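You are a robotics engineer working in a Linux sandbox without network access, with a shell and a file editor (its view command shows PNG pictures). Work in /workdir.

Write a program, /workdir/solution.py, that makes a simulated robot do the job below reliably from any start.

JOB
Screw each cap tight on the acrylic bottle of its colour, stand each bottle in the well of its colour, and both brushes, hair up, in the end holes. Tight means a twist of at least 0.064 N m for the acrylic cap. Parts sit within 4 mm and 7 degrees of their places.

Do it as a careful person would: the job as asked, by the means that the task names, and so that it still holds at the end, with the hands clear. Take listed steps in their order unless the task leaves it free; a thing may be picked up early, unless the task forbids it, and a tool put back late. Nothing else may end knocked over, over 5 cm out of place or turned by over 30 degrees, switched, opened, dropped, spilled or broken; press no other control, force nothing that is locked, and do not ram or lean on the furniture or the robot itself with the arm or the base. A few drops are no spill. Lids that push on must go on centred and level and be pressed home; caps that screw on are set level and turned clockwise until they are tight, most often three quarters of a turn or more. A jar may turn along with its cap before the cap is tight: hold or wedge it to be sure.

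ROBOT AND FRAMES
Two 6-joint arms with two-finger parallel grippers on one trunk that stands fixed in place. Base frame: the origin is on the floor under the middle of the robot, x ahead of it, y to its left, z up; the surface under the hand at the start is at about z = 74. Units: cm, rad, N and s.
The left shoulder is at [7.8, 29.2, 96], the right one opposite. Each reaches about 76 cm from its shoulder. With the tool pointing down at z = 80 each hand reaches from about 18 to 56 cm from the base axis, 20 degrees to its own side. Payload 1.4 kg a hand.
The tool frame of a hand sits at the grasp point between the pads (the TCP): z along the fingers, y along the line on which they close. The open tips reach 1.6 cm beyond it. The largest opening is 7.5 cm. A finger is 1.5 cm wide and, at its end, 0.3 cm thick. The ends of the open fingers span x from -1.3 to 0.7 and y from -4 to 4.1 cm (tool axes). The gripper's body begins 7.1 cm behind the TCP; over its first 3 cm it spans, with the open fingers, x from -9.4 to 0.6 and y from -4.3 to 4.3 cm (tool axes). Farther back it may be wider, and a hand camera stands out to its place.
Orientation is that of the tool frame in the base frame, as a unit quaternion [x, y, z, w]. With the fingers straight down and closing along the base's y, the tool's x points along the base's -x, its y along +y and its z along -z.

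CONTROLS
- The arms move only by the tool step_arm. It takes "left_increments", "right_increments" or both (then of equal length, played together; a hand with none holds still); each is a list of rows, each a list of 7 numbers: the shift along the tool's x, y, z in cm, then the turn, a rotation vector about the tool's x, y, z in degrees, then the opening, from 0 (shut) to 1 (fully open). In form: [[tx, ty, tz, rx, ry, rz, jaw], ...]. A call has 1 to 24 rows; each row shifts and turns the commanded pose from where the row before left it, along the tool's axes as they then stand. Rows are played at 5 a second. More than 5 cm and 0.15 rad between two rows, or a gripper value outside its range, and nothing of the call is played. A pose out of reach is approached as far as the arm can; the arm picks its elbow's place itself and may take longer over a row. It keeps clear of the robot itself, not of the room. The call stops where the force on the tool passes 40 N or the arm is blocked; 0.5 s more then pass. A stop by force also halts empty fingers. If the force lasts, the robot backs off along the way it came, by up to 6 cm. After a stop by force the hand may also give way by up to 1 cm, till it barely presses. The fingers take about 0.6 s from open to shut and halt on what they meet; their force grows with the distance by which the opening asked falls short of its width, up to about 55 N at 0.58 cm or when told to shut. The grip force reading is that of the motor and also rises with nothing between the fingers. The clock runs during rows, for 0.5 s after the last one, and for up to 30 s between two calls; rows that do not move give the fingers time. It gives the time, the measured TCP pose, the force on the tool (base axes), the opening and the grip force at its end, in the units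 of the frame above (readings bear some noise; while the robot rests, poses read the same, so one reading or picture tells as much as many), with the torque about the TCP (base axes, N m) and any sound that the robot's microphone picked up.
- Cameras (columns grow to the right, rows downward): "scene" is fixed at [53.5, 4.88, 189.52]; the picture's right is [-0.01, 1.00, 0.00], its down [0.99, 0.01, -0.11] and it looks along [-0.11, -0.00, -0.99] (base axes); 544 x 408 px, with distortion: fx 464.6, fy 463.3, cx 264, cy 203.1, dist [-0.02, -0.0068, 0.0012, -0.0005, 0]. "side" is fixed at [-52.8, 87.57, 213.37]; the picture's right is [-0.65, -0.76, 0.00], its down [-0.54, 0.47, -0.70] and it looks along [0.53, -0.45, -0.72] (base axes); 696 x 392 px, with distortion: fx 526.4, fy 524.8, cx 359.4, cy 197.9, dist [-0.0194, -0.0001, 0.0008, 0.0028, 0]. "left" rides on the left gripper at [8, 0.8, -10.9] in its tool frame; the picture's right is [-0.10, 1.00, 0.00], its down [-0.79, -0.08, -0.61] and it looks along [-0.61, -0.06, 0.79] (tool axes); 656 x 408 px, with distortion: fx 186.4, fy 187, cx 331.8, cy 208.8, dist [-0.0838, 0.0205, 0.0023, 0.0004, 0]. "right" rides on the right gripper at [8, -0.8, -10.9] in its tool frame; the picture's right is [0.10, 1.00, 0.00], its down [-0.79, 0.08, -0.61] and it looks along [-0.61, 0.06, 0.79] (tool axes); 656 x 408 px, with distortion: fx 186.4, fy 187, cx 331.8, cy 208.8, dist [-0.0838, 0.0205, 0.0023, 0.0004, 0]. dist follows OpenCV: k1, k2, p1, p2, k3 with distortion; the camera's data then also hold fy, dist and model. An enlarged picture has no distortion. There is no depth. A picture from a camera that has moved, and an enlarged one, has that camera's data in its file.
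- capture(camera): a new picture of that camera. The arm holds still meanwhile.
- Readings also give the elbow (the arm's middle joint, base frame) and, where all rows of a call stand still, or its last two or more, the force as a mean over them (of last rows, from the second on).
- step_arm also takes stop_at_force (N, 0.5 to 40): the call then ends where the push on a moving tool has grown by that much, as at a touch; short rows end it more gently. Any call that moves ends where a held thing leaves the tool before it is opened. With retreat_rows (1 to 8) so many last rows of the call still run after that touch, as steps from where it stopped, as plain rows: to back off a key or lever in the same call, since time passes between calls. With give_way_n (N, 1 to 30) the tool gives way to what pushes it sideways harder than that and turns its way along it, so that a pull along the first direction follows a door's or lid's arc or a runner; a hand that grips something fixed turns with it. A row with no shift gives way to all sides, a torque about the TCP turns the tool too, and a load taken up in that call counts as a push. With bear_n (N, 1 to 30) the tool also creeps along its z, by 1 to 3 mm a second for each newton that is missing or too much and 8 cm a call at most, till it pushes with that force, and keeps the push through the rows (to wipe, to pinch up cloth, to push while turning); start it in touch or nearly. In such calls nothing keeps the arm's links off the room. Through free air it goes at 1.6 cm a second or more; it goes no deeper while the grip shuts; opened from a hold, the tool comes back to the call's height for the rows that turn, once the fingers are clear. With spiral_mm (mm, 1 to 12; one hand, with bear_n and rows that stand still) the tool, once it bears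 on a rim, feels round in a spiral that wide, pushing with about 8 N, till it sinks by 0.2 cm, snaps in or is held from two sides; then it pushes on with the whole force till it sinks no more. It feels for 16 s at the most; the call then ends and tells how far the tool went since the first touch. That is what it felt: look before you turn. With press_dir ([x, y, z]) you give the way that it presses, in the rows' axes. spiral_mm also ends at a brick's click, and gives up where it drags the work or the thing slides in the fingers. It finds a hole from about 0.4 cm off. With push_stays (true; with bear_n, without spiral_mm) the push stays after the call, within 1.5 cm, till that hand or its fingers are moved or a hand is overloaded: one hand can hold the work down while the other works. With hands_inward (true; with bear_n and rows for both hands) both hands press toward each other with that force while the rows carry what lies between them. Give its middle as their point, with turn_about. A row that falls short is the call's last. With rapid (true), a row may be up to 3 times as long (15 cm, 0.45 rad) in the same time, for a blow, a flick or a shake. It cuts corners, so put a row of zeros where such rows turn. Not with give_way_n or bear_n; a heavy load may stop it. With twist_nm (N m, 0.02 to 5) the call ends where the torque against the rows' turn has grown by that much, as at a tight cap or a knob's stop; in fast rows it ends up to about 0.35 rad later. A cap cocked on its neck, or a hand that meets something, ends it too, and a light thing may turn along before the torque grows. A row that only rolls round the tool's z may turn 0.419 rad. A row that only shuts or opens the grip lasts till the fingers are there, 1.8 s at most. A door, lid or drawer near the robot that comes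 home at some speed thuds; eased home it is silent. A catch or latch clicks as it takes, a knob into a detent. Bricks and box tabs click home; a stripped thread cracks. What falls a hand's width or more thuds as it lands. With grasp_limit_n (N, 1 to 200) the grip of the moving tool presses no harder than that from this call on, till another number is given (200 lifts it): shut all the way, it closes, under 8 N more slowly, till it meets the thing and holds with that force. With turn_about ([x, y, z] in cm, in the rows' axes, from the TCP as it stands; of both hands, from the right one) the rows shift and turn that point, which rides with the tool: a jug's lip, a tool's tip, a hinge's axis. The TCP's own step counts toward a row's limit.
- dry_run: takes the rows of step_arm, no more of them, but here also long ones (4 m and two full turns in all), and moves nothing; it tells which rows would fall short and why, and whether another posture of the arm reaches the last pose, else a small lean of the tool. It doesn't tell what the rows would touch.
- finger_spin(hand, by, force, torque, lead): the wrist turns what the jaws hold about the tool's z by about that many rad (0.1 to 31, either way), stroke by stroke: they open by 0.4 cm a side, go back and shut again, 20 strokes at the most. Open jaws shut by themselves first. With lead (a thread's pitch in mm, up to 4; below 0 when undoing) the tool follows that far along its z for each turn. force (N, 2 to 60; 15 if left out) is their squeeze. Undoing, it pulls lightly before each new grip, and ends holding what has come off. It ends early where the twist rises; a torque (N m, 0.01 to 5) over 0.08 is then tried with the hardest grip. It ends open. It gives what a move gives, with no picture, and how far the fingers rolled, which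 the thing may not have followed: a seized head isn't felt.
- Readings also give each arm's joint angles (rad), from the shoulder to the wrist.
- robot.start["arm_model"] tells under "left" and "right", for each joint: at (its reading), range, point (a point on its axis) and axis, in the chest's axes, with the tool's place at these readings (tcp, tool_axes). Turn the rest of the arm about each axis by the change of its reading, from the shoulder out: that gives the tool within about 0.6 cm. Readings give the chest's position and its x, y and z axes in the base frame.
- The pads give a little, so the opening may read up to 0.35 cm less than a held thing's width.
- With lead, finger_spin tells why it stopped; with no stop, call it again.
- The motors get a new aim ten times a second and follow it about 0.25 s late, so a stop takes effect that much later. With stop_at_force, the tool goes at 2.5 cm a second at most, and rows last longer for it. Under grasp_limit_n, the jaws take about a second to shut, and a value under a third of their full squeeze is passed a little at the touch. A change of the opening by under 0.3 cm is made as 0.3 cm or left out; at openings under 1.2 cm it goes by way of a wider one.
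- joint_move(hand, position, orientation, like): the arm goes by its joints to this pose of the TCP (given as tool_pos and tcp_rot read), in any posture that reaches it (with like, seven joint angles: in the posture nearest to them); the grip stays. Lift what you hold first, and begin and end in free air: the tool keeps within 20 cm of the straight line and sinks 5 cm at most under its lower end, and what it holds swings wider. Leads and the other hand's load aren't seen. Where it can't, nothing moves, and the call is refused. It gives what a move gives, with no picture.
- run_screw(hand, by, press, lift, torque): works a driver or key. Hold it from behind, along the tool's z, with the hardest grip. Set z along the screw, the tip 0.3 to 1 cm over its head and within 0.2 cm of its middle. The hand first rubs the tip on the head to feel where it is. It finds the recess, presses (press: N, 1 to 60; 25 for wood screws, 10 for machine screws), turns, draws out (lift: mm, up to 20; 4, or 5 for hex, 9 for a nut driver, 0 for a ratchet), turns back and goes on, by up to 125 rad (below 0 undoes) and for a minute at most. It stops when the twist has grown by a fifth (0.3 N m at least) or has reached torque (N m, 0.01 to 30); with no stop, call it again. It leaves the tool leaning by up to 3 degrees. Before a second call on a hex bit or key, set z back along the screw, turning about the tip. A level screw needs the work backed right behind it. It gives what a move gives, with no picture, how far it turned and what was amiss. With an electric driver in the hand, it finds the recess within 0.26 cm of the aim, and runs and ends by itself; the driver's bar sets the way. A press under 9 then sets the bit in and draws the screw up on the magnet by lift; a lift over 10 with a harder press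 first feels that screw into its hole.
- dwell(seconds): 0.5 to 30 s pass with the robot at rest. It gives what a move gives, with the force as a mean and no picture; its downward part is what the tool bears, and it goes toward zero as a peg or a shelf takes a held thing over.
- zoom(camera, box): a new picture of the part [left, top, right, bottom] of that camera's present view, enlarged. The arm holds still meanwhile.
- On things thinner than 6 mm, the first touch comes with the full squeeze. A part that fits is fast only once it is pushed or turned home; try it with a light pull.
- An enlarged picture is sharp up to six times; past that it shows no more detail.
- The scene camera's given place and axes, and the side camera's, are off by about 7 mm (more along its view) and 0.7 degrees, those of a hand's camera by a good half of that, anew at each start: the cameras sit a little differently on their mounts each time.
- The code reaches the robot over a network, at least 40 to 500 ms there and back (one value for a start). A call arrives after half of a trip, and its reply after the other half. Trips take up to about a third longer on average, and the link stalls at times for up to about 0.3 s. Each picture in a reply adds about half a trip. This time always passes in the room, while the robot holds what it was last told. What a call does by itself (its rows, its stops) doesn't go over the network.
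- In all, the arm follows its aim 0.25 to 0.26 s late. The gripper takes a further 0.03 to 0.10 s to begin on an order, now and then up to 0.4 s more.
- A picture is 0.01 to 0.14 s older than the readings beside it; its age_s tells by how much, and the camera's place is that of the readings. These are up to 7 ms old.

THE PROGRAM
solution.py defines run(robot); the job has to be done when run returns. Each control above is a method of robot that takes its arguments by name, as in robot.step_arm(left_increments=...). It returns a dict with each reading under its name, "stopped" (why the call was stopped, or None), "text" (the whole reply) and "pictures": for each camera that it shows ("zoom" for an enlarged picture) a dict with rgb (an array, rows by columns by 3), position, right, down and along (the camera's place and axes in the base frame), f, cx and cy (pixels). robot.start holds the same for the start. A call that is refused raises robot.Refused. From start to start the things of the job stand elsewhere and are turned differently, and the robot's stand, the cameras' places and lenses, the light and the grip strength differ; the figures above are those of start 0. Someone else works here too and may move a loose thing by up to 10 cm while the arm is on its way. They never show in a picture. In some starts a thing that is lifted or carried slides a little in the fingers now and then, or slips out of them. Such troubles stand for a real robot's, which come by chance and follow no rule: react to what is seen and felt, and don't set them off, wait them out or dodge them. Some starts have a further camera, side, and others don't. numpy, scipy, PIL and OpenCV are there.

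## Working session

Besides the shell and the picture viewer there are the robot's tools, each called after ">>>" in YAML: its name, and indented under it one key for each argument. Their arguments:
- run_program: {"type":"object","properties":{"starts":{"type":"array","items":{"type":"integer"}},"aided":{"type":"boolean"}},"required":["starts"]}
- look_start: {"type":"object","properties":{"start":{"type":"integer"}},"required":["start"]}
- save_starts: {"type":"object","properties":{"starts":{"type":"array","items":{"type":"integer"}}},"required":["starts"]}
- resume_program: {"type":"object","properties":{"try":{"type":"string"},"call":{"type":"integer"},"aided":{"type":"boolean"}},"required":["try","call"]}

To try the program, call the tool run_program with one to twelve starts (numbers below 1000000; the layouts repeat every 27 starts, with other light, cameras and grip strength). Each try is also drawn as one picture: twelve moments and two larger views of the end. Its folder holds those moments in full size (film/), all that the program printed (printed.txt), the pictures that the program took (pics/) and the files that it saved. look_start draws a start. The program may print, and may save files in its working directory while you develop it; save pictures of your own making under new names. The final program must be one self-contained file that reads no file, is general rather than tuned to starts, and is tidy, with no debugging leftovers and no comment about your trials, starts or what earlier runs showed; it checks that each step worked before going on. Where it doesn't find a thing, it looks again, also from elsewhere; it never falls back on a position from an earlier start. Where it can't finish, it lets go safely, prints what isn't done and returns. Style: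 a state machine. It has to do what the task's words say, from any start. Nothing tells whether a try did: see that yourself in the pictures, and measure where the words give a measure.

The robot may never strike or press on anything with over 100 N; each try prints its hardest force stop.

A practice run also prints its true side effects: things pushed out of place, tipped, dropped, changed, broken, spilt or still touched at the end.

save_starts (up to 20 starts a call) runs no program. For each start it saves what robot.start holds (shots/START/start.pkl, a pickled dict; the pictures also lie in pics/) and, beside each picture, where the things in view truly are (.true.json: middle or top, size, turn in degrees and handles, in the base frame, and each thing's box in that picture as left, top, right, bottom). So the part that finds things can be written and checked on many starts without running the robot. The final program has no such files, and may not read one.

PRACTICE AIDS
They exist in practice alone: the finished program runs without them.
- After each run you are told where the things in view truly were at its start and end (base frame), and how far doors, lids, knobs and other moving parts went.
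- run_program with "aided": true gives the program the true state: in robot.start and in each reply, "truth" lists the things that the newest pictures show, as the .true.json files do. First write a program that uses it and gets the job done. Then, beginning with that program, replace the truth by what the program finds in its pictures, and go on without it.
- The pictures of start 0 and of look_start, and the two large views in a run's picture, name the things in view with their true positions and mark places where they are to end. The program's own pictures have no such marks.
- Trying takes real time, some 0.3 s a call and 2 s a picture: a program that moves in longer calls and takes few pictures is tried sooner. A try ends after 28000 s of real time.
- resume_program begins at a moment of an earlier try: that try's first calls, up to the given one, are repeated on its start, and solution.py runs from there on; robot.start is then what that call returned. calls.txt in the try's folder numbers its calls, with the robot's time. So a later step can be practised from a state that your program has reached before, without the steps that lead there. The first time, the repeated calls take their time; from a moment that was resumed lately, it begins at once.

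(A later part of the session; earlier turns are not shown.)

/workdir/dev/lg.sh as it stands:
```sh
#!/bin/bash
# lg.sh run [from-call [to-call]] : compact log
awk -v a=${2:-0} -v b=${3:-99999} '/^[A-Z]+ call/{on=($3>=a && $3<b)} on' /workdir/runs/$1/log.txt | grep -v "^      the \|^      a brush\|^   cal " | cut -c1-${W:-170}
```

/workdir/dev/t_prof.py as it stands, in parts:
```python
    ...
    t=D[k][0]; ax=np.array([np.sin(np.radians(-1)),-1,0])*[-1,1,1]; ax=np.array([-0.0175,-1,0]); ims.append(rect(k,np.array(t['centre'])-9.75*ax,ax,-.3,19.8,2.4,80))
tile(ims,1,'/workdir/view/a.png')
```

```bash
cd /workdir; cat parts/40_arm.py parts/90_hands.py parts/95_job.py
```

```text
# -------------------------------------------------------------------- arms

FULL_GAP = 7.5
JOINT_FRICTION = np.array([0.002, 0.004, 0.002, 0.009, 0.008, 0.010])    # rad by which a joint trails its aim
JOINT_SLACK = np.array([0.001, 0.0015, 0.002, 0.003, 0.003, 0.005])      # rad that count as arrived
JOINT_STIFFNESS = np.array([320, 320, 320, 25, 25, 25]) * 100.0          # N cm / rad

# A finger in tool axes, level by level: z, its edge toward -x, its thickness.
FINGER = np.array([(1.6, -0.6, 0.3), (0.9, -1.2, 0.47), (0.1, -1.9, 0.66), (-0.9, -2.8, 0.9), (-2.2, -4.0, 1.5),
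                   (-3.8, -5.5, 2.3), (-5.1, -9.6, 2.8)])
FINGER_FRONT = 0.65
FINGER_BALLS = np.array([(x, way * thick / 2, z - 0.3 * thick, thick / 2) for z, back, thick in FINGER
                         for x in np.linspace(back + thick / 2, FINGER_FRONT - thick / 2,
                                              int((FINGER_FRONT - back) / (0.5 + thick / 2)) + 2)
                         for way in (-1, 1)])
HAND_BALLS = np.array([(x, y, -7.3, 1.8) for x in (-8.3, -5.7, -3.1, -0.5) for y in (-3.3, -1.1, 1.1, 3.3)]
                      + [(-4.4, 0, -10.5, 3.6), (-8.3, 0, -9.6, 2.2), (-4.4, 0, -13.5, 3.6), (-4.4, 0, -16.6, 4.6),
                         (0.5, 0, -12.3, 1.6), (3, 0, -12.3, 1.6), (5.5, 0, -12.3, 1.6), (8.7, 0, -11.8, 2.9)])


class Camera:
    """One of the robot's cameras. `pose_of` corrects the stated pose of its pictures."""

    def __init__(self, robot, name):
        self.robot, self.name = robot, name
        self.full = View(robot.start["pictures"][name])
        self.turn, self.shift = np.eye(3), np.zeros(3)

    def pose_of(self, view):
        return view.stated_place + self.shift, self.turn @ view.stated_axes

    def adopt(self, view):
        self.turn, self.shift = view.axes @ view.stated_axes.T, view.place - view.stated_place

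    def look(self, points):
        """An enlarged picture that takes in the points."""
        self.full.place, self.full.axes = self.pose_of(self.full)
        size = self.full.size
        pixels = np.clip(self.full.project(points), 0, size)
        half = np.maximum(np.ptp(pixels, axis=0) / size, 1 / 6).max() * size / 2
        middle = np.clip((pixels.min(0) + pixels.max(0)) / 2, half, size - half)
        box = [int(round(v)) for v in np.concatenate([middle - half, middle + half])]
        view = View(self.robot.zoom(camera=self.name, box=box)["pictures"]["zoom"])
        view.place, view.axes = self.pose_of(view)
        return view


class HandCamera(Camera):
    def __init__(self, robot, arm):
        super().__init__(robot, arm.name)
        self.arm = arm
        tcp, axes, _ = forward(arm.side, arm.q)
        self.mount_place, self.mount_axes = (self.full.place - tcp) @ axes, axes.T @ self.full.axes

    def joints_of(self, view):
        axes = view.stated_axes @ self.mount_axes.T
        return backward(self.arm.side, view.stated_place - axes @ self.mount_place, axes)

    def pose_at(self, q):
        tcp, axes = self.arm.pose(q)
        errors = self.arm.errors
        return (tcp + apply(axes, self.mount_place + errors[14:17]),
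                axes @ from_vector(errors[11:14]) @ self.mount_axes)

    def pose_of(self, view):
        return self.pose_at(self.arm.q if view is self.full else self.joints_of(view))

    def look(self, points):
        """As for any camera, but with the arm at rest and the hand's own fingers masked."""
        self.arm.rest()
        view = super().look(points)
        tcp, axes = self.arm.pose()
        view.hidden = np.zeros(view.rgb.shape[:2], np.uint8)
        finger = np.array([(x, self.arm.gap / 2 + y, z + 0.05) for z, back, thick in FINGER
                           for x in (back - 0.1, FINGER_FRONT + 0.1) for y in (-0.05, thick + 0.15)])
        palm = np.stack(grid([-9.6, 0.8], [-6, 6], [-5.6, -8]), 1)
        for part in (finger, finger * [1, -1, 1], palm):
            pixels = np.clip(view.project(tcp + part @ axes.T), -2e4, 2e4).astype(np.int32)
            cv2.fillConvexPoly(view.hidden, cv2.convexHull(pixels), 1)
        return view


class Arm:
    """One arm, with a model of how its true pose differs from its readings."""

    # joint zeros, shift and tilt of the arm's foot, turn and shift of the hand camera, play of the wrist's joints
    USUAL_ERRORS = np.append(np.zeros(17), [0.004, 0.003])
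    ERROR_SPREAD = np.repeat([0.02, 0.04, 1.5, 0.012, 0.004, 0.35, 0.0015], [3, 3, 3, 2, 3, 3, 2])
    VIEW_NOISE = np.diag(np.repeat([0.0018, 0.045], 3) ** 2)

    def __init__(self, robot, name):
        self.robot, self.name, self.side = robot, name, 1 if name == "left" else -1
        self.errors = self.USUAL_ERRORS
        self.shift = np.zeros(3)        # how far the tool truly is from its reading when it is low and near the robot
        self.stations = []              # joint readings, each with the camera's true place and axes and their covariance
        self.read(robot.start)
        self.aim, self.opening = self.q, min(self.gap, FULL_GAP)
        self.load = None                # what the hand holds, in tool axes
        self.moving, self.parked = False, False
        self.fell_short = False         # the robot has cut the last move short to keep clear of itself
        self.camera = HandCamera(robot, self)

    def read(self, reply):
        axes = Rotation.from_quat(reply[self.name + "_tcp_rot"]).as_matrix()
        self.q = backward(self.side, np.array(reply[self.name + "_tool_pos"]), axes)
        if np.isnan(self.q).any():
            self.q = np.delete(reply[self.name + "_joint angles"], 2)
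        self.gap, self.force = reply[self.name + "_finger_gap"], np.array(reply[self.name + "_ft_force"])
        return reply

    def foot(self):
        return arm_root(self.side), from_vector(np.append(self.errors[9:11], 0)), self.errors[6:9]

    def offsets(self, q):
        """True joint angles less their readings. The hand's weight takes up the play of the wrist."""
        pitch, swing, roll = q[..., 1] + q[..., 2] + q[..., 3] - np.pi, q[..., 4] - np.pi / 2, q[..., 5]
        below = WRIST_LINK + 5 * np.cos(swing) - 1.5 * np.sin(swing) * np.sin(roll)
        levers = np.stack([-below * np.sin(pitch) - 1.5 * np.cos(roll) * np.cos(pitch),
                           -np.cos(pitch) * (5 * np.sin(swing) + 1.5 * np.sin(roll) * np.cos(swing))], -1)
        return self.errors[:6] + self.errors[17:] * np.tanh(levers) @ np.eye(6)[3:5]

    def pose(self, q=None):
        """The true TCP and tool axes at joint readings."""
        q = self.q if q is None else q
        tcp, axes, _ = forward(self.side, q + self.offsets(q))
        root, tilt, shift = self.foot()
        return (tcp - root) @ tilt.T + root + shift, tilt @ axes

    def joints(self, tcp, axes):
        """The joint readings at which the tool truly has a pose."""
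        root, tilt, shift = self.foot()
        q = backward(self.side, (tcp - shift - root) @ tilt + root, tilt.T @ axes)
        return q - self.offsets(q - self.errors[:6])

    def balls(self, q, gap, load=None):
        """Centres and radii of balls that cover the hand, its load and the forearm."""
        fingers = FINGER_BALLS + np.sign(FINGER_BALLS) * [0, gap / 2, 0, 0]
        parts = np.vstack([fingers, HAND_BALLS] + ([] if load is None else [np.column_stack(load.balls())]))
        tcp, axes = self.pose(q)
        _, elbow, pitch, _ = (joint[..., None, :] for joint in forward(self.side, q)[2])
        forearm = pitch + np.linspace(0, 1, 6)[:, None] * (elbow - pitch)
        return (np.concatenate([tcp[..., None, :] + parts[:, :3] @ inverse(axes), forearm], -2),
                np.append(parts[:, 3], np.full(6, 5.0)))

    def carried(self):
        return self.load.carried(*self.pose())

    def load_solids(self, margin=0.0):
        return [] if self.load is None else self.carried().solids(margin)

    def note(self, view):
        """Keep the true camera pose of a view, along with the first and the latest others."""
        station = self.camera.joints_of(view), view.place, view.axes, view.covariance
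        self.stations = self.stations[:8] + self.stations[8:][-15:] + [station]

    def calibrate(self):
        """Fit the error model to the noted camera poses; gives the misfit, 1 being usual."""
        q, places, axes, covariances = (np.array(part) for part in zip(*self.stations))
        weights = np.linalg.inv(np.linalg.cholesky(covariances + self.VIEW_NOISE))

        def misfit(errors):
            self.errors = errors
            place, turned = self.camera.pose_at(q)
            misses = np.column_stack([to_vector(turned @ inverse(axes)), place - places])
            return np.append(apply(weights, misses), (errors - self.USUAL_ERRORS) / self.ERROR_SPREAD)

        result = least_squares(misfit, self.errors, x_scale=self.ERROR_SPREAD, loss="soft_l1", f_scale=2.5)
        self.errors, near = result.x, backward(self.side, np.array([25.0, 15 * self.side, 80]), TOOL_DOWN)
        self.shift = self.pose(near)[0] - forward(self.side, near)[0]
        return np.sqrt(np.mean(result.fun[:6 * len(q)] ** 2))

    def anchor(self):
        """Set the commanded pose, which steps are counted from, to where the arm is."""
        self.aim = np.clip(self.q, JOINT_LOW + 0.01, JOINT_HIGH - 0.01)
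        tcp, axes, _ = forward(self.side, self.aim)
        with suppress(self.robot.Refused):
            self.read(self.robot.joint_move(
                hand=self.name, position=tcp.tolist(), orientation=Rotation.from_matrix(axes).as_quat().tolist(),
                like=np.insert(self.aim, 2, 0).tolist()))

    def rest(self):
        if self.moving:
            self.read(self.robot.dwell(seconds=0.5))
        self.moving = False

    def send(self, aims, **options):
        """Play one row for each of at most 24 joint aims. Gives the reason if the call ended early."""
        tcp, axes, _ = forward(self.side, np.vstack([self.aim, aims]))
        back = inverse(axes[:-1])
        rows = np.column_stack([apply(back, np.diff(tcp, axis=0)), np.degrees(to_vector(back @ axes[1:])),
                                np.full(len(aims), self.opening / FULL_GAP)])
        reply = self.read(self.robot.step_arm(**{self.name + "_increments": rows.tolist()}, **options))
        self.moving, self.parked = np.abs(rows[-2:, :6]).max() > 0, False
        short = next((key for key in reply if "out of reach" in key), None)
        stopped, self.fell_short = reply["stopped"] or short, bool(short)
        self.aim = self.q if stopped else aims[-1]
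        return stopped

    def aims_along(self, path, stride, turn, push):
        """Aims for a path of joint angles, set ahead by the joints' friction and by their give under a push."""
        path = np.vstack([self.q, path])
        tcp, axes, _ = forward(self.side, path)
        stretch = 1 / np.sin(np.clip(path[:, 2] - ELBOW_STRAIGHT, 0.2, np.pi / 2))     # a straight elbow is slow
        cost = np.max([norm(np.diff(tcp, axis=0)) / stride, norm(to_vector(inverse(axes[:-1]) @ axes[1:])) / turn,
                       np.abs(np.diff(stretch)) / 0.13], axis=0)
        progress = np.concatenate([[0], np.cumsum(cost + 1e-6)])
        stations = np.linspace(0, progress[-1], int(progress[-1]) + 2)
        points = np.stack([np.interp(stations, progress, column) for column in path.T], 1)
        lead, aims = np.clip(self.aim - self.q, -JOINT_FRICTION, JOINT_FRICTION), []
        for before, point in zip(points, points[1:]):
            keen = np.minimum(np.abs(point - before) / (0.5 * JOINT_SLACK), 1)
            lead = lead + keen * (JOINT_FRICTION * np.sign(point - before) - lead)
            aims.append(point + lead + self.give(point, push))
        return np.array(aims)

    def give(self, q, push):
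        """How far the joints yield when the TCP pushes straight down with a force."""
        heights = forward(self.side, q + np.vstack([np.zeros(6), 1e-5 * np.eye(6)]))[0][:, 2]
        return -push * (heights[1:] - heights[0]) / 1e-5 / JOINT_STIFFNESS

    def follow(self, path, stride=3.0, push=0.0):
        aims = self.aims_along(path, stride, min(0.11, 0.06 * stride), push)
        aims = np.vstack([aims, np.tile(aims[-1], (2, 1))])
        for part in np.array_split(aims, (len(aims) - 1) // 24 + 1):
            stopped = self.send(part)
            if stopped:
                raise Trouble(f"the {self.name} arm was stopped: {stopped}")

    def glide(self, tcp, axes, stride=1.0, push=0.0):
        """Move straight to a pose; gives its joint angles."""
        first, turned = self.pose()
        parts = np.linspace(0, 1, 9)[1:, None]
        path = self.joints(first + parts * (tcp - first), from_vector(parts * to_vector(axes @ turned.T)) @ turned)
        if joint_room(path).min() < 0:
            raise Trouble(f"the {self.name} arm can't reach that far")
        self.follow(path, stride, push)
        return path[-1]

    def settle(self, q, tolerance, point, tries=8):
        """Nudge the aim until a point of the tool rests where the joint angles q put it; gives the miss."""
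        for attempt in range(tries):
            if self.miss(q, point) < tolerance * (1 + attempt / tries):
                break
            error = np.clip(q - self.q, -0.03, 0.03)
            way = np.sign(error)
            slack = np.maximum(0.7 * JOINT_FRICTION - (self.aim - self.q) * way, 0) * way
            self.send(np.tile(self.aim + np.where(np.abs(error) > JOINT_SLACK, 0.7 * error + slack, 0), (3, 1)))
        return self.miss(q, point)

    def miss(self, q, point):
        tcp, axes = self.pose(np.array([self.q, q]))
        shift = np.diff(tcp + apply(axes, point), axis=0)[0]
        return norm(shift * [1, 1, 0.5]) + max(0, 5 * norm(to_vector(axes[0] @ axes[1].T)) - 0.07)

    def grip(self, opening, force=None):
        self.opening = float(np.clip(opening, 0, FULL_GAP))
        self.send(np.tile(self.aim, (2, 1)), **({} if force is None else {"grasp_limit_n": force}))
# ------------------------------------------------------------------ skills

BODY_FORCE, HARDEST_GRIP = 25, 200      # N
SEATING_PUSH = 6
TAPS = (0.15, -0.15, 0)                 # cm beside the measured middle of a neck at which a cap is tried
RIM_BIASES = (0.1, 0.35, -0.2, 0.6)     # cm toward the camera at which a well or a hole is tried
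TURNING_PUSH, HARDEST_PUSH = 27, 33     # N; the push wedges a bottle on the board, so that it doesn't turn along
TWIST = 0.068                           # N m at which a stroke ends
PITCH = 0.3                             # cm that a cap sinks in one turn
THREAD = 2 * np.pi * (CAP_SET - CAP_TIGHT) / PITCH
SLACKS = np.array([0.001, 0.3])         # cm by which a hand's own view, and the other hand's, may be off
LOAD_SPREADS = [(0.06, 0.1, 0.1, 0.008, 0.015),       # of a load that has stayed as it was,
                (0.1, 0.4, 0.4, 0.008, 0.015),        # of one that has slid,
                (0.1, 0.5, 0.6, 0.02, 0.2)]           # and of one that has turned, too
TCP = np.zeros(3)


class Worker(Surveyor):
< truncated lines 276-381 >
            sighting = fit_thing(load, [view], scene.solids(), (0.2, 0.2, 0.2, 0.005, 0.005), self.rng)
            if sighting.fits():
                return foot - (sighting.thing.at(0) - load.at(0))
        raise Trouble("the stand is not to be seen where it should be")

    def line_up(self, arm, goal, onto=None):
        """Measure the load and its goal in one picture, with one just over the other; gives the tool's goal."""
        scene = self.scene
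        for _ in range(4):
            target = onto.corners(0.5) if onto else cube(goal.at(scene.depth_of(goal)), 5 * scene.is_home(goal))
            view, seen = arm.camera.look(np.vstack([arm.carried().corners(0.8), target])), goal
            if self.inspect_load(arm, view) is None and (onto or scene.is_home(goal)):
                raise Trouble(f"{arm.load} is not to be seen in the fingers")
            if onto:
                self.inspect(arm, onto, view, [BOTTLE])
                seen = goal.put(onto.at(CAP_SET))
            elif scene.is_home(goal):
                seen = goal.put(self.sight_home(arm, goal.at(0), view))
            tcp, axes = pose_to_hold(seen, arm.load, arm.pose()[1])
            if norm((arm.carried().at(0) - seen.at(0))[:2]) < 0.4:
                return tcp, axes
            arm.settle(arm.glide(tcp + self.hover(goal) * UP, axes), 0.15, arm.load.at(0))
        raise Trouble(f"{arm.load} can't be lined up with its place")

    def poise(self, arm, tcp, axes, depth):
        """Bring the load to rest just over the rim of its place."""
        arm.settle(arm.glide(tcp + (depth + 0.35) * UP, axes, 0.6), 0.07 if depth else 0.2, arm.load.at(0))

    def sink(self, arm, tcp, axes, depth):
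        """Go down step by step, with a push where the load sticks; gives the height that is left."""
        for height in np.linspace(depth + 0.35, -0.12, int(depth / 0.8) + 2)[1:]:
            arm.glide(tcp + height * UP, axes, 0.4)
            if arm.pose()[0][2] - tcp[2] > height + 0.35:
                arm.glide(tcp + height * UP, axes, 0.4, SEATING_PUSH)
                miss = arm.pose()[0] - tcp - height * UP
                if miss[2] > (0.35 if norm(miss[:2]) < 0.6 else -0.05):     # a load that tips on a rim drags the hand
                    break
        return arm.pose()[0][2] - tcp[2]

    def lower(self, arm, goal):
        """Take the load down to its goal; if it stays on a rim, lift it and try a little to one side."""
        depth = self.scene.depth_of(goal)
        for bias in RIM_BIASES:
            tcp, axes = self.line_up(arm, goal)
            tcp = tcp + bias * (depth > 0) * unit(axes @ TOWARD_CAMERA * [1, 1, 0])
            self.poise(arm, tcp, axes, depth)
            if self.sink(arm, tcp, axes, depth) < max(depth - 3, 0.5):
                return
            arm.glide(tcp + self.hover(goal) * UP, axes)
        raise Trouble(f"{arm.load} doesn't go into its place")

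    def hanging(self, arm, bottle):
        """A bottle as it hangs from the cap in the hand, in tool axes; None if it has not come up with the cap."""
        cap, pose = arm.carried(), arm.pose()
        points = np.vstack([thing.corners(0.5) for thing in (bottle, cap)])
        views, solids = [arm.camera.look(points), self.watch(arm, points)], self.scene.solids([bottle]) + cap.solids()
        hung, firm = bottle.put(cap.at(-CAP_SET), cap.axis), (0.1, 0.1, 0.08, 0.015, 0.015)
        standing, straight, askew = (fit_thing(guess, views, solids, spread, self.rng, pose[1][:, 1], SLACKS / 2)
                                     for guess, spread in ((bottle, firm), (hung, firm),
                                                           (hung, (0.1, 0.6, 0.15, 0.02, 0.13))))
        best = askew if askew.fit.share() > straight.fit.share() + 0.1 else straight
        return best.thing.seen_from(*pose) if best.fit.share() > 0.6 and best.merit() > standing.merit() else None

    def seat(self, arm, goal, bottle):
        """Tap the cap in the hand onto a bottle's neck, until a light pull shows that the thread has taken it."""
        depth = self.scene.depth_of(goal)
        for attempt in range(5):
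            tcp, axes = self.line_up(arm, goal, bottle)
            bottle.capping, bottle.turned = True, 0.0
            sideways = unit(axes[:, attempt % 2] * [1, 1, 0])
            for shift in TAPS:
                spot = tcp + shift * (1 + attempt // 2) * sideways
                self.poise(arm, spot, axes, depth)
                arm.glide(spot + 0.15 * UP, axes, 0.4)
                arm.glide(spot - 0.05 * attempt * UP, axes, 0.4, SEATING_PUSH)
            for lift in (1.5 * UP + 0.8 * axes[:, 1], self.hover(goal) * UP):
                arm.glide(tcp + 1.1 * UP, axes, 0.6)
                arm.glide(tcp + lift, axes, 0.6)
                held = self.hanging(arm, bottle)
                if held:
                    tcp, axes = pose_to_hold(bottle, held, axes)
                    arm.glide(tcp + 0.8 * UP, axes, 0.6)
                    arm.glide(tcp - 0.1 * UP, axes, 0.4)
                    return bottle.update(bottle.shaped(LOOSE))
        bottle.capping = False
        raise Trouble(f"{arm.load} doesn't take on its bottle")

    def let_go(self, arm):
        """Open the fingers a little and draw them back."""
        tcp, axes = arm.pose()
        arm.load = None
        arm.grip(arm.gap + RELEASE_ROOM)
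        arm.glide(tcp - BACK_OFF * axes[:, 2], axes)

    def place(self, arm, thing, goals, onto=None):
        goal = self.bring(arm, goals)
        if onto:
            self.seat(arm, goal, onto)
        else:
            self.lower(arm, goal)
            thing.update(goal.righted())
        self.let_go(arm)
        self.inspect(arm, onto or thing, shapes=onto and SCREWING)

    def back_out(self, arm):
        """Draw a hand away from the robot's bar if it has been halted there."""
        tcp, axes = arm.pose()
        if arm.fell_short and clearance(arm, arm.q, arm.gap, barred(arm), arm.load) < 1.5:
            arm.glide(tcp + [1.5, 0, 0], axes)

    def put_down_here(self, arm):
        """Lower the load until it touches whatever lies under it, and let go."""
        tcp, axes = arm.pose()
        path = arm.joints(tcp - np.arange(0, 50, 0.2)[:, None] * UP, axes)
        path = path[np.cumprod(joint_room(path) > -0.01) > 0]
        free = np.cumprod(clearance(arm, path, arm.gap, self.scene.obstacles(arm), arm.load) > 0.3).sum()
        with suppress(Trouble):
            arm.follow(np.vstack([arm.q, path[:free]]), 0.8)
            arm.send(arm.aims_along(np.vstack([arm.q, path[free:free + 6]]), 0.15, 0.05, 0)[:24], stop_at_force=8)
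        self.let_go(arm)

    def stroke(self, arm, tcp, arc, push):
        """Press the gripped cap down and turn it along an arc; gives the angle and whether the twist ended it."""
        sinking = np.outer(np.arange(len(arc)) * TURNING_STEP * PITCH / (2 * np.pi), UP)
        path = arm.joints(tcp - sinking, arc)
        arm.follow(path[:1], push=push)
        stopped = arm.send(arm.aims_along(path, 2.0, 0.125, push), twist_nm=TWIST)
        if stopped and "torque" not in stopped:
            raise Trouble(f"the {arm.name} arm was stopped: {stopped}")
        angle = norm(to_vector(arm.pose()[1] @ arc[0].T))
        if not stopped:
            arm.follow(path[-1:])
        arm.grip(CAP_GRIP[2] + JAW_ROOM)
        if stopped:
            arm.anchor()
        arm.follow(arm.joints(tcp, arc[min(int(angle / TURNING_STEP), len(arc) - 1)::-1]))
        return angle, bool(stopped)

    def tighten(self, bottle, arm, arc):
        """Turn a cap stroke by stroke to the end of its thread, until the twist has ended the strokes repeatedly."""
        height, depth, width, _ = CAP_GRIP
        self.approach(arm, bottle.at(bottle.shape.rim + height + depth), arc[0], bottle, width)
        stops = 0
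        while stops < (2 if bottle.turned > THREAD - 0.7 else 3) and bottle.turned < THREAD + 2.6:
            self.inspect(arm, bottle, shapes=SCREWING)
            tcp, left = bottle.at(bottle.shape.rim + height + depth), THREAD - bottle.turned
            self.close_on(arm, tcp, arc[0], bottle, width)
            steps = 3 if stops else max(int(left / TURNING_STEP) + 2, 3)
            angle, stopped = self.stroke(arm, tcp, arc[:steps + 1], TURNING_PUSH if left > 0 else HARDEST_PUSH)
            bottle.turned += angle
            stops = stops + stopped if stopped or left < 0.7 else 0
        arm.glide(arm.pose()[0] + BACK_OFF * UP, arc[0])
        self.inspect(arm, bottle, shapes=SCREWING, watched=True)
        if bottle.shape not in SCREWING[-2:]:
            bottle.turned = THREAD * (CAP_SET - bottle.shape.rim) / (CAP_SET - CAP_TIGHT)
            raise Trouble(f"the cap on {bottle} has not come down")
        bottle.update(bottle.shaped(CAPPED))
        bottle.capping = False
# ----------------------------------------------------------- state machine

MOST_STEPS, MOST_SEARCHES, MOST_SETBACKS = 300, 3, 12


class State(Enum):
    START, SURVEY, CHOOSE, PICK, PLACE, TIGHTEN, RECOVER, VERIFY, FINISH, DONE = range(10)


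class Job:
    """Each state is a method of the same name that gives the next state."""

    def __init__(self, robot):
        self.worker = Worker(robot)
        self.scene, self.state = self.worker.scene, State.START
        self.early_views = []               # pictures from before the first survey
        self.subject = None                 # the thing that is being worked on
        self.transfer, self.origin, self.turning = None, None, None
        self.searches = 0                   # surveys since anything was last moved
        self.setbacks = 0                   # troubles since a step last went well
        self.unloadings = 0                 # tries to get rid of what was last picked up

    def run(self):
        steps = 0
        while self.state is not State.DONE:
            steps += 1
            if steps > MOST_STEPS or self.setbacks > MOST_SETBACKS:
                self.state = State.FINISH
            try:
                self.state = getattr(self, self.state.name.lower())()
            except Exception as trouble:        # whatever went wrong, the hands have to be freed
                print(f"{self.state.name}: {trouble}")
                self.setbacks += 1
                if self.subject:
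                    self.subject.failures += 1
                self.state, self.subject = State.DONE if self.state is State.FINISH else State.RECOVER, None
        for line in self.undone() or ["All caps are tight, and all bottles and brushes stand in their places."]:
            print(line)

    def start(self):
        worker = self.worker
        for arm in worker.arms:
            arm.anchor()
        worker.park_both()
        self.scene.stand = self.scene.board = None
        worker.find_stand()
        self.early_views = [view for arm in worker.arms[::-1] for view in worker.calibrate(arm)]
        self.scene.hues = self.scene.stand.hues(self.early_views)
        return State.SURVEY

    def survey(self):
        self.searches += 1
        views, self.early_views = self.early_views, []
        self.worker.survey(views)
        self.scene.lay_rests()
        return State.SURVEY if self.scene.missing() and self.searches < MOST_SEARCHES else State.CHOOSE

    def choose(self):
        """Caps come first, then the wells, then the brushes; what can't be done now is passed over."""
        scene, usable, self.subject = self.scene, self.scene.usable(), None
        bottles = [bottle for bottle in scene.bottles if bottle in usable]
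        loose = [bottle for bottle in bottles if bottle.capping and bottle.shape is not BOTTLE]
        for bottle in loose:
            self.turning = next(iter(turners(scene, bottle, [bottle])), None)
            if self.turning:
                self.subject = bottle
                return State.TIGHTEN
        pairs = [(bottle, scene.caps[bottle.paint]) for bottle in bottles
                 if bottle in loose or scene.caps[bottle.paint] in usable]
        homeless = [thing for thing in usable if not thing.capping and not scene.is_home(thing)]
        for plan, cases in ((toward_capping, pairs),
                            (toward_home, [[thing] for thing in homeless if thing.shape is CAPPED]),
                            (toward_home, [[thing] for thing in homeless if thing.shape is BRUSH])):
            transfers = chain((plan(scene, *case) for case in cases), (make_room(scene, plan, case) for case in cases))
            self.transfer = next(filter(None, transfers), None)
            if self.transfer:
                self.subject, self.origin = self.transfer.thing, replace(self.transfer.thing)
                return State.PICK
        return State.VERIFY

    def pick(self):
        self.searches = self.unloadings = 0
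        self.worker.pick(self.transfer)
        return State.PLACE

    def place(self):
        transfer = self.transfer
        self.worker.place(transfer.arm, transfer.thing, [(transfer.goal, 0.0)], transfer.onto)
        self.setbacks = 0
        return State.CHOOSE

    def tighten(self):
        self.searches = 0
        self.worker.tighten(self.subject, *self.turning)
        self.setbacks = 0
        return State.CHOOSE

    def recover(self):
        self.unloadings += 1
        self.free_hands(self.unloadings < 4)
        return State.START if self.scene.hues is None else State.SURVEY

    def free_hands(self, with_care):
        """Set down what a hand still holds, and take the open fingers away from whatever they are at."""
        worker, origin = self.worker, self.origin
        for arm in [arm for arm in worker.arms if not arm.parked]:
            arm.anchor()
            worker.back_out(arm)
            if arm.load is not None and arm.gap > 0.5 and with_care:
                places = [*chain(*stopovers(self.scene, origin, origin.middle)), (origin.righted(), 1.0)]
                worker.place(arm, self.transfer.thing, places)
            elif arm.load is not None and arm.gap > 0.5:
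                worker.put_down_here(arm)
            elif arm.opening == 0:
                worker.let_go(arm)

    def verify(self):
        views, stand = [], self.scene.stand
        for y in (-10, 10, 0):
            views += filter(None, [self.worker.look_at(cube(stand.at([0, y, 7]), 10), (27, 34), views)])
        review(self.scene, views, self.worker.rng)
        return State.SURVEY if self.undone() and self.searches < MOST_SEARCHES else State.FINISH

    def finish(self):
        self.free_hands(False)
        self.worker.park_both()
        return State.DONE

    def undone(self):
        scene = self.scene
        lines = [f"Not done: the cap on {bottle} is not tight." for bottle in scene.bottles
                 if bottle.shape is not CAPPED or bottle.capping]
        return lines + [f"Not done: {thing} is not in its place." for thing in scene.bottles + scene.brushes
                        if not scene.is_home(thing)]


def run(robot):
    Job(robot).run()
```

```bash
cd /workdir; cat dev/t_show.py | head -40; ls runs/030_start54/ runs/030_start54/film; sed -n 385,412p runs/030_start54/calls.txt | cut -c1-260
```

```text
import sys; sys.path.insert(0,'/workdir/dev')
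from t_rec import *
# t_show.py run:call[:name] ... : best (or absent) fit per view
ims=[];labs=[]
for a in sys.argv[1:]:
    run,c,*name=a.split(':'); R=[r for r in records(run) if r['views'][0].call==int(c) and (not name or name[0] in str(r['thing']))]
    r=max(R,key=lambda r:r['share'])
    for v in r['views']:
        v=hydrate(run,v); ims.append(show(v,r['out'],r['solids'],size=330)); labs.append('%s %s %.2f %.0fpx'%(run[4:],c,r['share'],v.scale_at(r['out'].middle)))
    print(a,r['thing'].middle,r['out'].middle,r['truth'] and (r['truth'][0],r['truth'][1]['centre'],r['truth'][1]['tilt']))
tile(ims,4,'view/a.png',labs)
runs/030_start54/:
calls.txt
ck_1014.pkl
ck_102.pkl
ck_1034.pkl
ck_1062.pkl
ck_1083.pkl
ck_1112.pkl
ck_1134.pkl
ck_1161.pkl
ck_1183.pkl
ck_1212.pkl
ck_1239.pkl
ck_1268.pkl
ck_1304.pkl
ck_145.pkl
ck_210.pkl
ck_237.pkl
ck_257.pkl
ck_300.pkl
ck_363.pkl
ck_384.pkl
ck_423.pkl
ck_468.pkl
ck_47.pkl
ck_491.pkl
ck_526.pkl
ck_548.pkl
ck_575.pkl
ck_612.pkl
ck_681.pkl
ck_700.pkl
ck_722.pkl
ck_767.pkl
ck_82.pkl
ck_850.pkl
ck_871.pkl
ck_891.pkl
ck_935.pkl
film
film.png
log.txt
pics
printed.txt
rec.pkl
sends.pkl
solution.py

runs/030_start54/film:
00_0s.png
01_53s.png
02_107s.png
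03_192s.png
04_305s.png
05_471s.png
06_770s.png
07_949s.png
08_1171s.png
09_1440s.png
10_1780s.png
11_2174s.png
385 655.7 s step_arm
386 656.5 s joint_move
387 660.6 s step_arm
388 660.7 s zoom
389 662.0 s step_arm
390 663.8 s step_arm
391 663.8 s zoom
392 665.9 s step_arm
393 667.1 s step_arm
394 671.6 s step_arm
395 671.7 s zoom
396 672.1 s zoom
397 675.2 s step_arm
398 675.2 s zoom
399 675.3 s zoom
400 678.0 s step_arm
401 679.2 s step_arm
402 680.2 s step_arm
403 681.3 s step_arm
404 682.5 s step_arm
405 683.5 s step_arm
406 684.7 s step_arm
407 685.9 s step_arm
408 686.9 s step_arm
409 689.0 s step_arm
410 690.5 s step_arm
411 691.4 s joint_move
412 695.2 s step_arm
```

```bash
cd /workdir; sed -n 1,125p parts/90_hands.py
```

```text
# ------------------------------------------------------------------ skills

BODY_FORCE, HARDEST_GRIP = 25, 200      # N
SEATING_PUSH = 6
TAPS = (0.15, -0.15, 0)                 # cm beside the measured middle of a neck at which a cap is tried
RIM_BIASES = (0.1, 0.35, -0.2, 0.6)     # cm toward the camera at which a well or a hole is tried
TURNING_PUSH, HARDEST_PUSH = 27, 33     # N; the push wedges a bottle on the board, so that it doesn't turn along
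TWIST = 0.068                           # N m at which a stroke ends
PITCH = 0.3                             # cm that a cap sinks in one turn
THREAD = 2 * np.pi * (CAP_SET - CAP_TIGHT) / PITCH
SLACKS = np.array([0.001, 0.3])         # cm by which a hand's own view, and the other hand's, may be off
LOAD_SPREADS = [(0.06, 0.1, 0.1, 0.008, 0.015),       # of a load that has stayed as it was,
                (0.1, 0.4, 0.4, 0.008, 0.015),        # of one that has slid,
                (0.1, 0.5, 0.6, 0.02, 0.2)]           # and of one that has turned, too
TCP = np.zeros(3)


class Worker(Surveyor):
    """Takes things, sets them down and turns caps, checking each step by camera and by feel."""

    def come_over(self, arm, q, place):
        """Take a hand high above joint angles, and check that the things round a place are still there."""
        way = rise(arm, q, CEILING)
        if way is None:
            raise Trouble(f"the {arm.name} arm can't come down there")
        self.move(arm, way[-1])
        view = arm.camera.look(np.vstack([cube(place, 11), cube(arm.pose()[0], 3)]))
        for thing in self.scene.things():
            if thing.middle is not None and norm(thing.middle - place) < 24:
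                sighting = refit(self.scene, thing, [view], self.rng, arm.load_solids(0.6))
                if sighting and sighting.is_absent():
                    self.scene.lose(thing)
                    raise Trouble(f"{thing} is no longer where it was")
        return view

    def inspect(self, arm, thing, view=None, shapes=None, watched=False):
        """Measure a resting thing from close by; where that shows too little, with the other hand's help."""
        views, faint = [view or arm.camera.look(thing.corners(1))], None
        solids, guess = self.scene.solids([thing]) + arm.load_solids(), self.scene.settled(thing)
        for shift, helped in ((0.25, watched), (0.8, watched), (0.25, True)):
            if helped and len(views) == 1:
                views.append(self.watch(arm, thing.corners(1)))
            sighting = max((fit_thing(guess.shaped(shape), views, solids, resting_spread(guess, shift), self.rng,
                                      slack=SLACKS[:len(views)]) for shape in shapes or thing.looks()),
                           key=Sighting.merit)
            if sighting.fits():
                return thing.update(sighting.thing)
            if not faint and shift < 0.5 and sighting.bears_out():
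                faint = sighting
        if faint:
            thing.update(faint.thing)
        elif not sighting.is_screened():
            self.scene.lose(thing)
            raise Trouble(f"{thing} is not to be seen where it should be")

    def inspect_load(self, arm, view):
        """Measure how a thing lies in the fingers; gives how far its ends have slid, or None if it isn't made out."""
        before, pose, load = arm.load, arm.pose(), arm.carried()
        for views in ([view, self.watch(arm, load.corners(1))], [view]):
            best, *looser = (fit_thing(load, views, self.scene.solids(), spread, self.rng, pose[1][:, 1],
                                       SLACKS[:len(views)]) for spread in LOAD_SPREADS)
            for sighting in looser:
                if sighting.fit.share() > best.fit.share() + 0.07 and sighting.fit.count() > best.fit.count():
                    best = sighting
            if best.fits():
                arm.load = best.thing.seen_from(*pose)
                return norm(arm.load.at([0, before.shape.length]) - before.at([0, before.shape.length])).max()
        return None

    def approach(self, arm, tcp, axes, thing, width):
        """Bring the open jaws to just short of a grasp."""
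        q = arm.joints(tcp - BACK_OFF * axes[:, 2], axes)
        self.come_over(arm, q, thing.middle)
        arm.grip(width + JAW_ROOM)
        self.move(arm, q, 2.0)

    def close_on(self, arm, tcp, axes, thing, width):
        if arm.settle(arm.glide(tcp, axes, 0.8), 0.09, TCP) > 0.45:
            arm.glide(tcp - BACK_OFF * axes[:, 2], axes)
            raise Trouble(f"the fingers don't get round {thing}")
        arm.grip(0, BODY_FORCE if width == BODY_GRIP[2] else HARDEST_GRIP)
        if abs(arm.gap + 0.1 - width) > 0.4:
            raise Trouble(f"the fingers have missed {thing}")

    def pick(self, transfer):
        arm, thing = transfer.arm, transfer.thing
        tcp, axes = arm.pose(transfer.pick)
        self.approach(arm, tcp, axes, thing, transfer.width)
        for _ in range(3):
            self.inspect(arm, thing)
            planned, (tcp, axes) = tcp, pose_to_hold(thing.righted(), transfer.held, axes)
            if clearance(arm, arm.joints(tcp, axes), arm.gap, self.scene.obstacles(arm, [thing])) < -0.15:
                raise Trouble(f"there is no room for the fingers at {thing}")
            if norm(tcp - planned) < 0.35:
                break
            arm.glide(tcp - BACK_OFF * axes[:, 2], axes)
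        self.close_on(arm, tcp, axes, thing, transfer.width)
        held = thing.seen_from(*arm.pose())
        arm.load = replace(held, middle=held.middle * [1, 0, 1], axis=unit(held.axis * [1, 0, 1]))
        thing.middle = None

    def hover(self, goal):
        """The height above a goal at which a load leaves a clear view of it."""
        return max(self.scene.depth_of(goal) + 1.6, 4.2)

    def bring(self, arm, goals):
        """Carry the load to a little above the handiest of some goals; gives that goal."""
        for _ in range(4):
            goal, q = handiest(self.scene, arm, goals)
            tcp, axes = arm.pose(q)
            above = arm.joints(tcp + self.hover(goal) * UP, axes)
            if (self.inspect_load(arm, self.come_over(arm, above, goal.middle)) or 0) < 0.5:
                self.move(arm, above, 2.0)
                return goal
        raise Trouble(f"{arm.load} keeps sliding in the fingers")

    def sight_home(self, arm, foot, view):
        """Where a well or a hole lies as against the load, in the hand's own view or else in the other hand's."""
        scene, load = self.scene, arm.carried()
        stand = fit_stand(scene.stand, view, scene.clutter() + load.solids(), 0.25, self.rng)
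        if stand:
            return stand.at(scene.stand.local(foot))
        view = self.watch(arm, np.vstack([load.corners(1), cube(foot, 8)]))
        if locate_camera(scene, view, (0.004, 0.2), self.rng):
            sighting = fit_thing(load, [view], scene.solids(), (0.2, 0.2, 0.2, 0.005, 0.005), self.rng)
```

```bash
cd /workdir; W=200 dev/lg.sh 030_start54 300 384 | grep -v "fit #" | head -60; ls runs/030_start54/pics | sed -n 1,400p | awk 'NR%2==1' | tr '\n' ' ' | cut -c1-1500
```

```text
CHOOSE call 300 t 494 cpu 42 
TIGHTEN call 300 t 494 cpu 42 the bottle of well 2
      settle 0.08/0.09 n306
      closed gap 2.66 off [ 0.09  0.02 -0.01]
    stroke 150 of 150 stopped False ([51.8, 26.9, 84.0], 102.0, 0) ([51.8, 26.9, 79.0], 105.0, 0)
      settle 0.07/0.09 n315
      closed gap 2.66 off [ 0.02  0.08 -0.02]
    stroke 149 of 150 stopped False ([52.2, 26.9, 83.8], -48.0, 0) ([52.2, 26.9, 79.0], 103.0, 0)
      settle 0.05/0.09 n325
      closed gap 2.66 off [ 0.01  0.07 -0.03]
    stroke 149 of 150 stopped False ([52.2, 26.9, 83.7], 161.0, 0) ([52.2, 26.9, 79.0], 102.0, 0)
      settle 0.07/0.09 n335
      closed gap 2.66 off [0.06 0.07 0.01]
    stroke 150 of 150 stopped False ([52.2, 27.2, 83.6], 11.0, 0) ([52.2, 27.2, 79.0], 100.0, 0)
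      settle 0.07/0.09 n345
      closed gap 2.66 off [ 0.    0.08 -0.24]
   [call 348 step_arm stopped: stopped in row 18 (left hand): the torque grew by the amount asked; the commanded pose is now the measured one]
   [call 348 {'stopped in row 18 (left hand)': 'the torque grew by the amount asked; the commanded pose is now the measured one'}]
    stroke 118 of 140 stopped True ([52.4, 27.5, 83.5], -140.0, 0) ([52.4, 27.5, 79.0], 96.0, 0)
      settle 0.04/0.09 n354
      closed gap 2.66 off [ 0.01 -0.03 -0.02]
   [call 357 step_arm stopped: stopped in row 4 (left hand): the torque grew by the amount asked; the commanded pose is now the measured one]
   [call 357 {'stopped in row 4 (left hand)': 'the torque grew by the amount asked; the commanded pose is now the measured one'}]
    stroke 15 of 30 stopped True ([52.4, 27.5, 83.4], 102.0, 0) ([52.4, 27.5, 79.0], 93.0, 0)
CHOOSE call 363 t 614 cpu 47 
PICK call 363 t 614 cpu 49 the bottle of well 3 right cost 1.38 lean 0 held 0 from [ 33.65 -36.28  79.04] -> [ 44.95 -21.05  74.6 ] 
      settle 0.06/0.09 n372
      closed gap 3.38 off [-0.12  0.07 -0.18]
PLACE call 373 t 635 cpu 49 
    load [-0.17  0.03  1.73] [ 0.    0.01 -1.  ] slid 0.07
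    load [-0.12  0.06  1.69] [ 0.    0.01 -1.  ] slid 0.07
      settle 0.10/0.20 n380
      down push 0: off [0.05 0.05 0.13] F [5.7 1.  6.5]
    placed the bottle of well 3 [ 45.06 -21.02  74.76]  ([44.0, -20.9, 79.0], 173.0, 0) None
000_left.json 000_right.json 000_scene.json 000_side.json 006_zoom.json 007_zoom.json 012_zoom.json 014_zoom.json 018_zoom.json 022_zoom.json 026_zoom.json 029_zoom.json 031_zoom.json 034_zoom.json 041_zoom.json 044_zoom.json 046_zoom.json 050_zoom.json 053_zoom.json 055_zoom.json 059_zoom.json 062_zoom.json 065_zoom.json 066_zoom.json 067_zoom.json 068_zoom.json 069_zoom.json 070_zoom.json 071_zoom.json 072_zoom.json 073_zoom.json 074_zoom.json 075_zoom.json 079_zoom.json 081_zoom.json 083_zoom.json 086_zoom.json 091_zoom.json 093_zoom.json 095_zoom.json 098_zoom.json 1002_zoom.json 100_zoom.json 1013_zoom.json 1025_zoom.json 102_zoom.json 1036_zoom.json 1047_zoom.json 1058_zoom.json 105_zoom.json 1067_zoom.json 1077_zoom.json 1078_zoom.json 1082_zoom.json 1085_zoom.json 1089_zoom.json 108_zoom.json 1090_zoom.json 1092_zoom.json 1093_zoom.json 1098_zoom.json 1103_zoom.json 1106_zoom.json 1108_zoom.json 1112_zoom.json 1113_zoom.json 1115_zoom.json 1116_zoom.json 1126_zoom.json 1131_zoom.json 1134_zoom.json 1139_zoom.json 1140_zoom.json 1142_zoom.json 1143_zoom.json 1148_zoom.json 1154_zoom.json 1157_zoom.json 1159_zoom.json 115_zoom.json 1163_zoom.json 1164_zoom.json 1166_zoom.json 1167_zoom.json 116_zoom.json 1177_zoom.json 1181_zoom.json 1184_zoom.json 118_zoom.json 1191_zoom.json 1192_zoom.json 1194_zoom.json 1195_zoom.json 119_zoom.json 1200_zoom.json 1206_zoom.json 1209_zoom.json 1213_zoom.json 1214_zoom.json 1216_zoom.json 1217_zoom.json 1227_zoom.json 1231_zoom.json 12
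```

```bash
cd /workdir; cat dev/t_rec.py | head -60; ls runs/030_start54/pics | grep png | sort -n | awk -F_ '$1>370 && $1<440' | tr '\n' ' '
```

```text
import sys; sys.path.insert(0,'/workdir/dev')
from ld import *
def finger_mask(view):
    (tcp,axes),gap=view.hand
    mask=np.zeros(view.rgb.shape[:2],np.uint8)
    finger=np.array([(x,gap/2+y,z+0.05) for z,back,thick in FINGER for x in (back-0.1,FINGER_FRONT+0.1) for y in (-0.05,thick+0.15)])
    palm=np.stack(grid([-9.6,0.8],[-6,6],[-5.6,-8]),1)
    for part in (finger,finger*[1,-1,1],palm):
        cv2.fillConvexPoly(mask,cv2.convexHull(np.clip(view.project(tcp+part@axes.T),-2e4,2e4).astype(np.int32)),1)
    return mask.astype(np.float32)
_IDX={}
def picfile(run,v):
    if run not in _IDX: _IDX[run]=[(f[:-5]+'.png',json.load(open(f))) for f in sorted(glob.glob('/workdir/runs/%s/pics/*_zoom.json'%run))]
    return min(_IDX[run],key=lambda e:norm(e[1]['position']-v.stated_place)+10*norm(e[1]['along']-v.stated_axes[:,2])+abs(e[1]['f']-v.focal[0])+abs(e[1]['cx']-v.centre[0])+abs(e[1]['cy']-v.centre[1]))[0]
def hydrate(run,v):
    v.rgb=cv2.imread(picfile(run,v))[:,:,::-1].copy(); v.hidden=finger_mask(v) if hasattr(v,'hand') else None
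    return v
def records(run): return unpickle('/workdir/runs/%s/rec.pkl'%run)
def show(v,th,solids=(),size=420,dots=True):
    p,t,u=th.shape.outline(th.middle,th.axis,v.place); u=u&in_sight(p,v.place,[th]); p=p+label_shifts(th,v); px,n=project_edges(v,p,t)
    u=u&v.shows(px,4)&in_sight(p,v.place,solids); off,found=nearest_edges(v.softened,px,n,2.5)
    allp=v.project(p); c=(allp.min(0)+allp.max(0))/2; r=np.ptp(allp,axis=0).max()*.58
    M=np.array([[size/2/r,0,size/2-c[0]*size/2/r],[0,size/2/r,size/2-c[1]*size/2/r]])
    out=cv2.warpAffine(np.clip(v.rgb[:,:,::-1]*1.3,0,255).astype(np.uint8),M,(size,size),flags=cv2.INTER_CUBIC)
    if dots:
      for x,ok in zip(px[u],(found&(np.abs(off)<1.3))[u]): cv2.circle(out,tuple((M@np.append(x,1)).round().astype(int).clip(-999,999)),1 if ok else 2,(0,255,0) if ok else (0,0,255),-1)
    return out
if __name__=='__main__':
    run=sys.argv[1]; R=records(run); ims=[];labs=[]
    for c in map(int,sys.argv[2:]):
        rs=[r for r in R if r['views'][0].call==c and np.min(r['slack'])<.01]
        for name in sorted({r['thing'].shape.name for r in rs}):
            r=max([r for r in rs if r['thing'].shape.name==name],key=lambda r:r['share']); v=hydrate(run,r['views'][0])
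            ims.append(show(v,r['out'],r['solids'])); labs.append('%d %.2f %.0fpx/cm'%(c,r['share'],v.scale_at(r['out'].middle)))
    tile(ims,4,'view/a.png',labs)
376_zoom.png 387_zoom.png 396_zoom.png 407_zoom.png 408_zoom.png 413_zoom.png 416_zoom.png 420_zoom.png 421_zoom.png 423_zoom.png 424_zoom.png 430_zoom.png 434_zoom.png 437_zoom.png 
```

```bash
cd /workdir; cat > dev/pics.py <<'E'
import sys,glob,re,cv2,numpy as np
# pics.py run first last [cols] : tile the pictures whose file numbers lie in a range
run,a,b=sys.argv[1],int(sys.argv[2]),int(sys.argv[3]); cols=int(sys.argv[4]) if len(sys.argv)>4 else 4
fs=sorted([f for f in glob.glob('/workdir/runs/%s/pics/*.png'%run) if a<=int(f.split('/')[-1].split('_')[0])<=b],key=lambda f:int(f.split('/')[-1].split('_')[0]))
W=1500//cols; H=int(W*408/656); out=np.zeros((H*((len(fs)-1)//cols+1),W*cols,3),np.uint8)
for i,f in enumerate(fs):
    im=cv2.resize(cv2.imread(f),(W,H),interpolation=cv2.INTER_AREA); cv2.putText(im,f.split('/')[-1][:-4],(3,14),0,0.5,(0,255,255),1)
    out[i//cols*H:i//cols*H+H,i%cols*W:i%cols*W+W]=im
cv2.imwrite('/workdir/view/a.png',out); print(len(fs))
E
python3 dev/pics.py 030_start54 376 460
```

```text
18
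```

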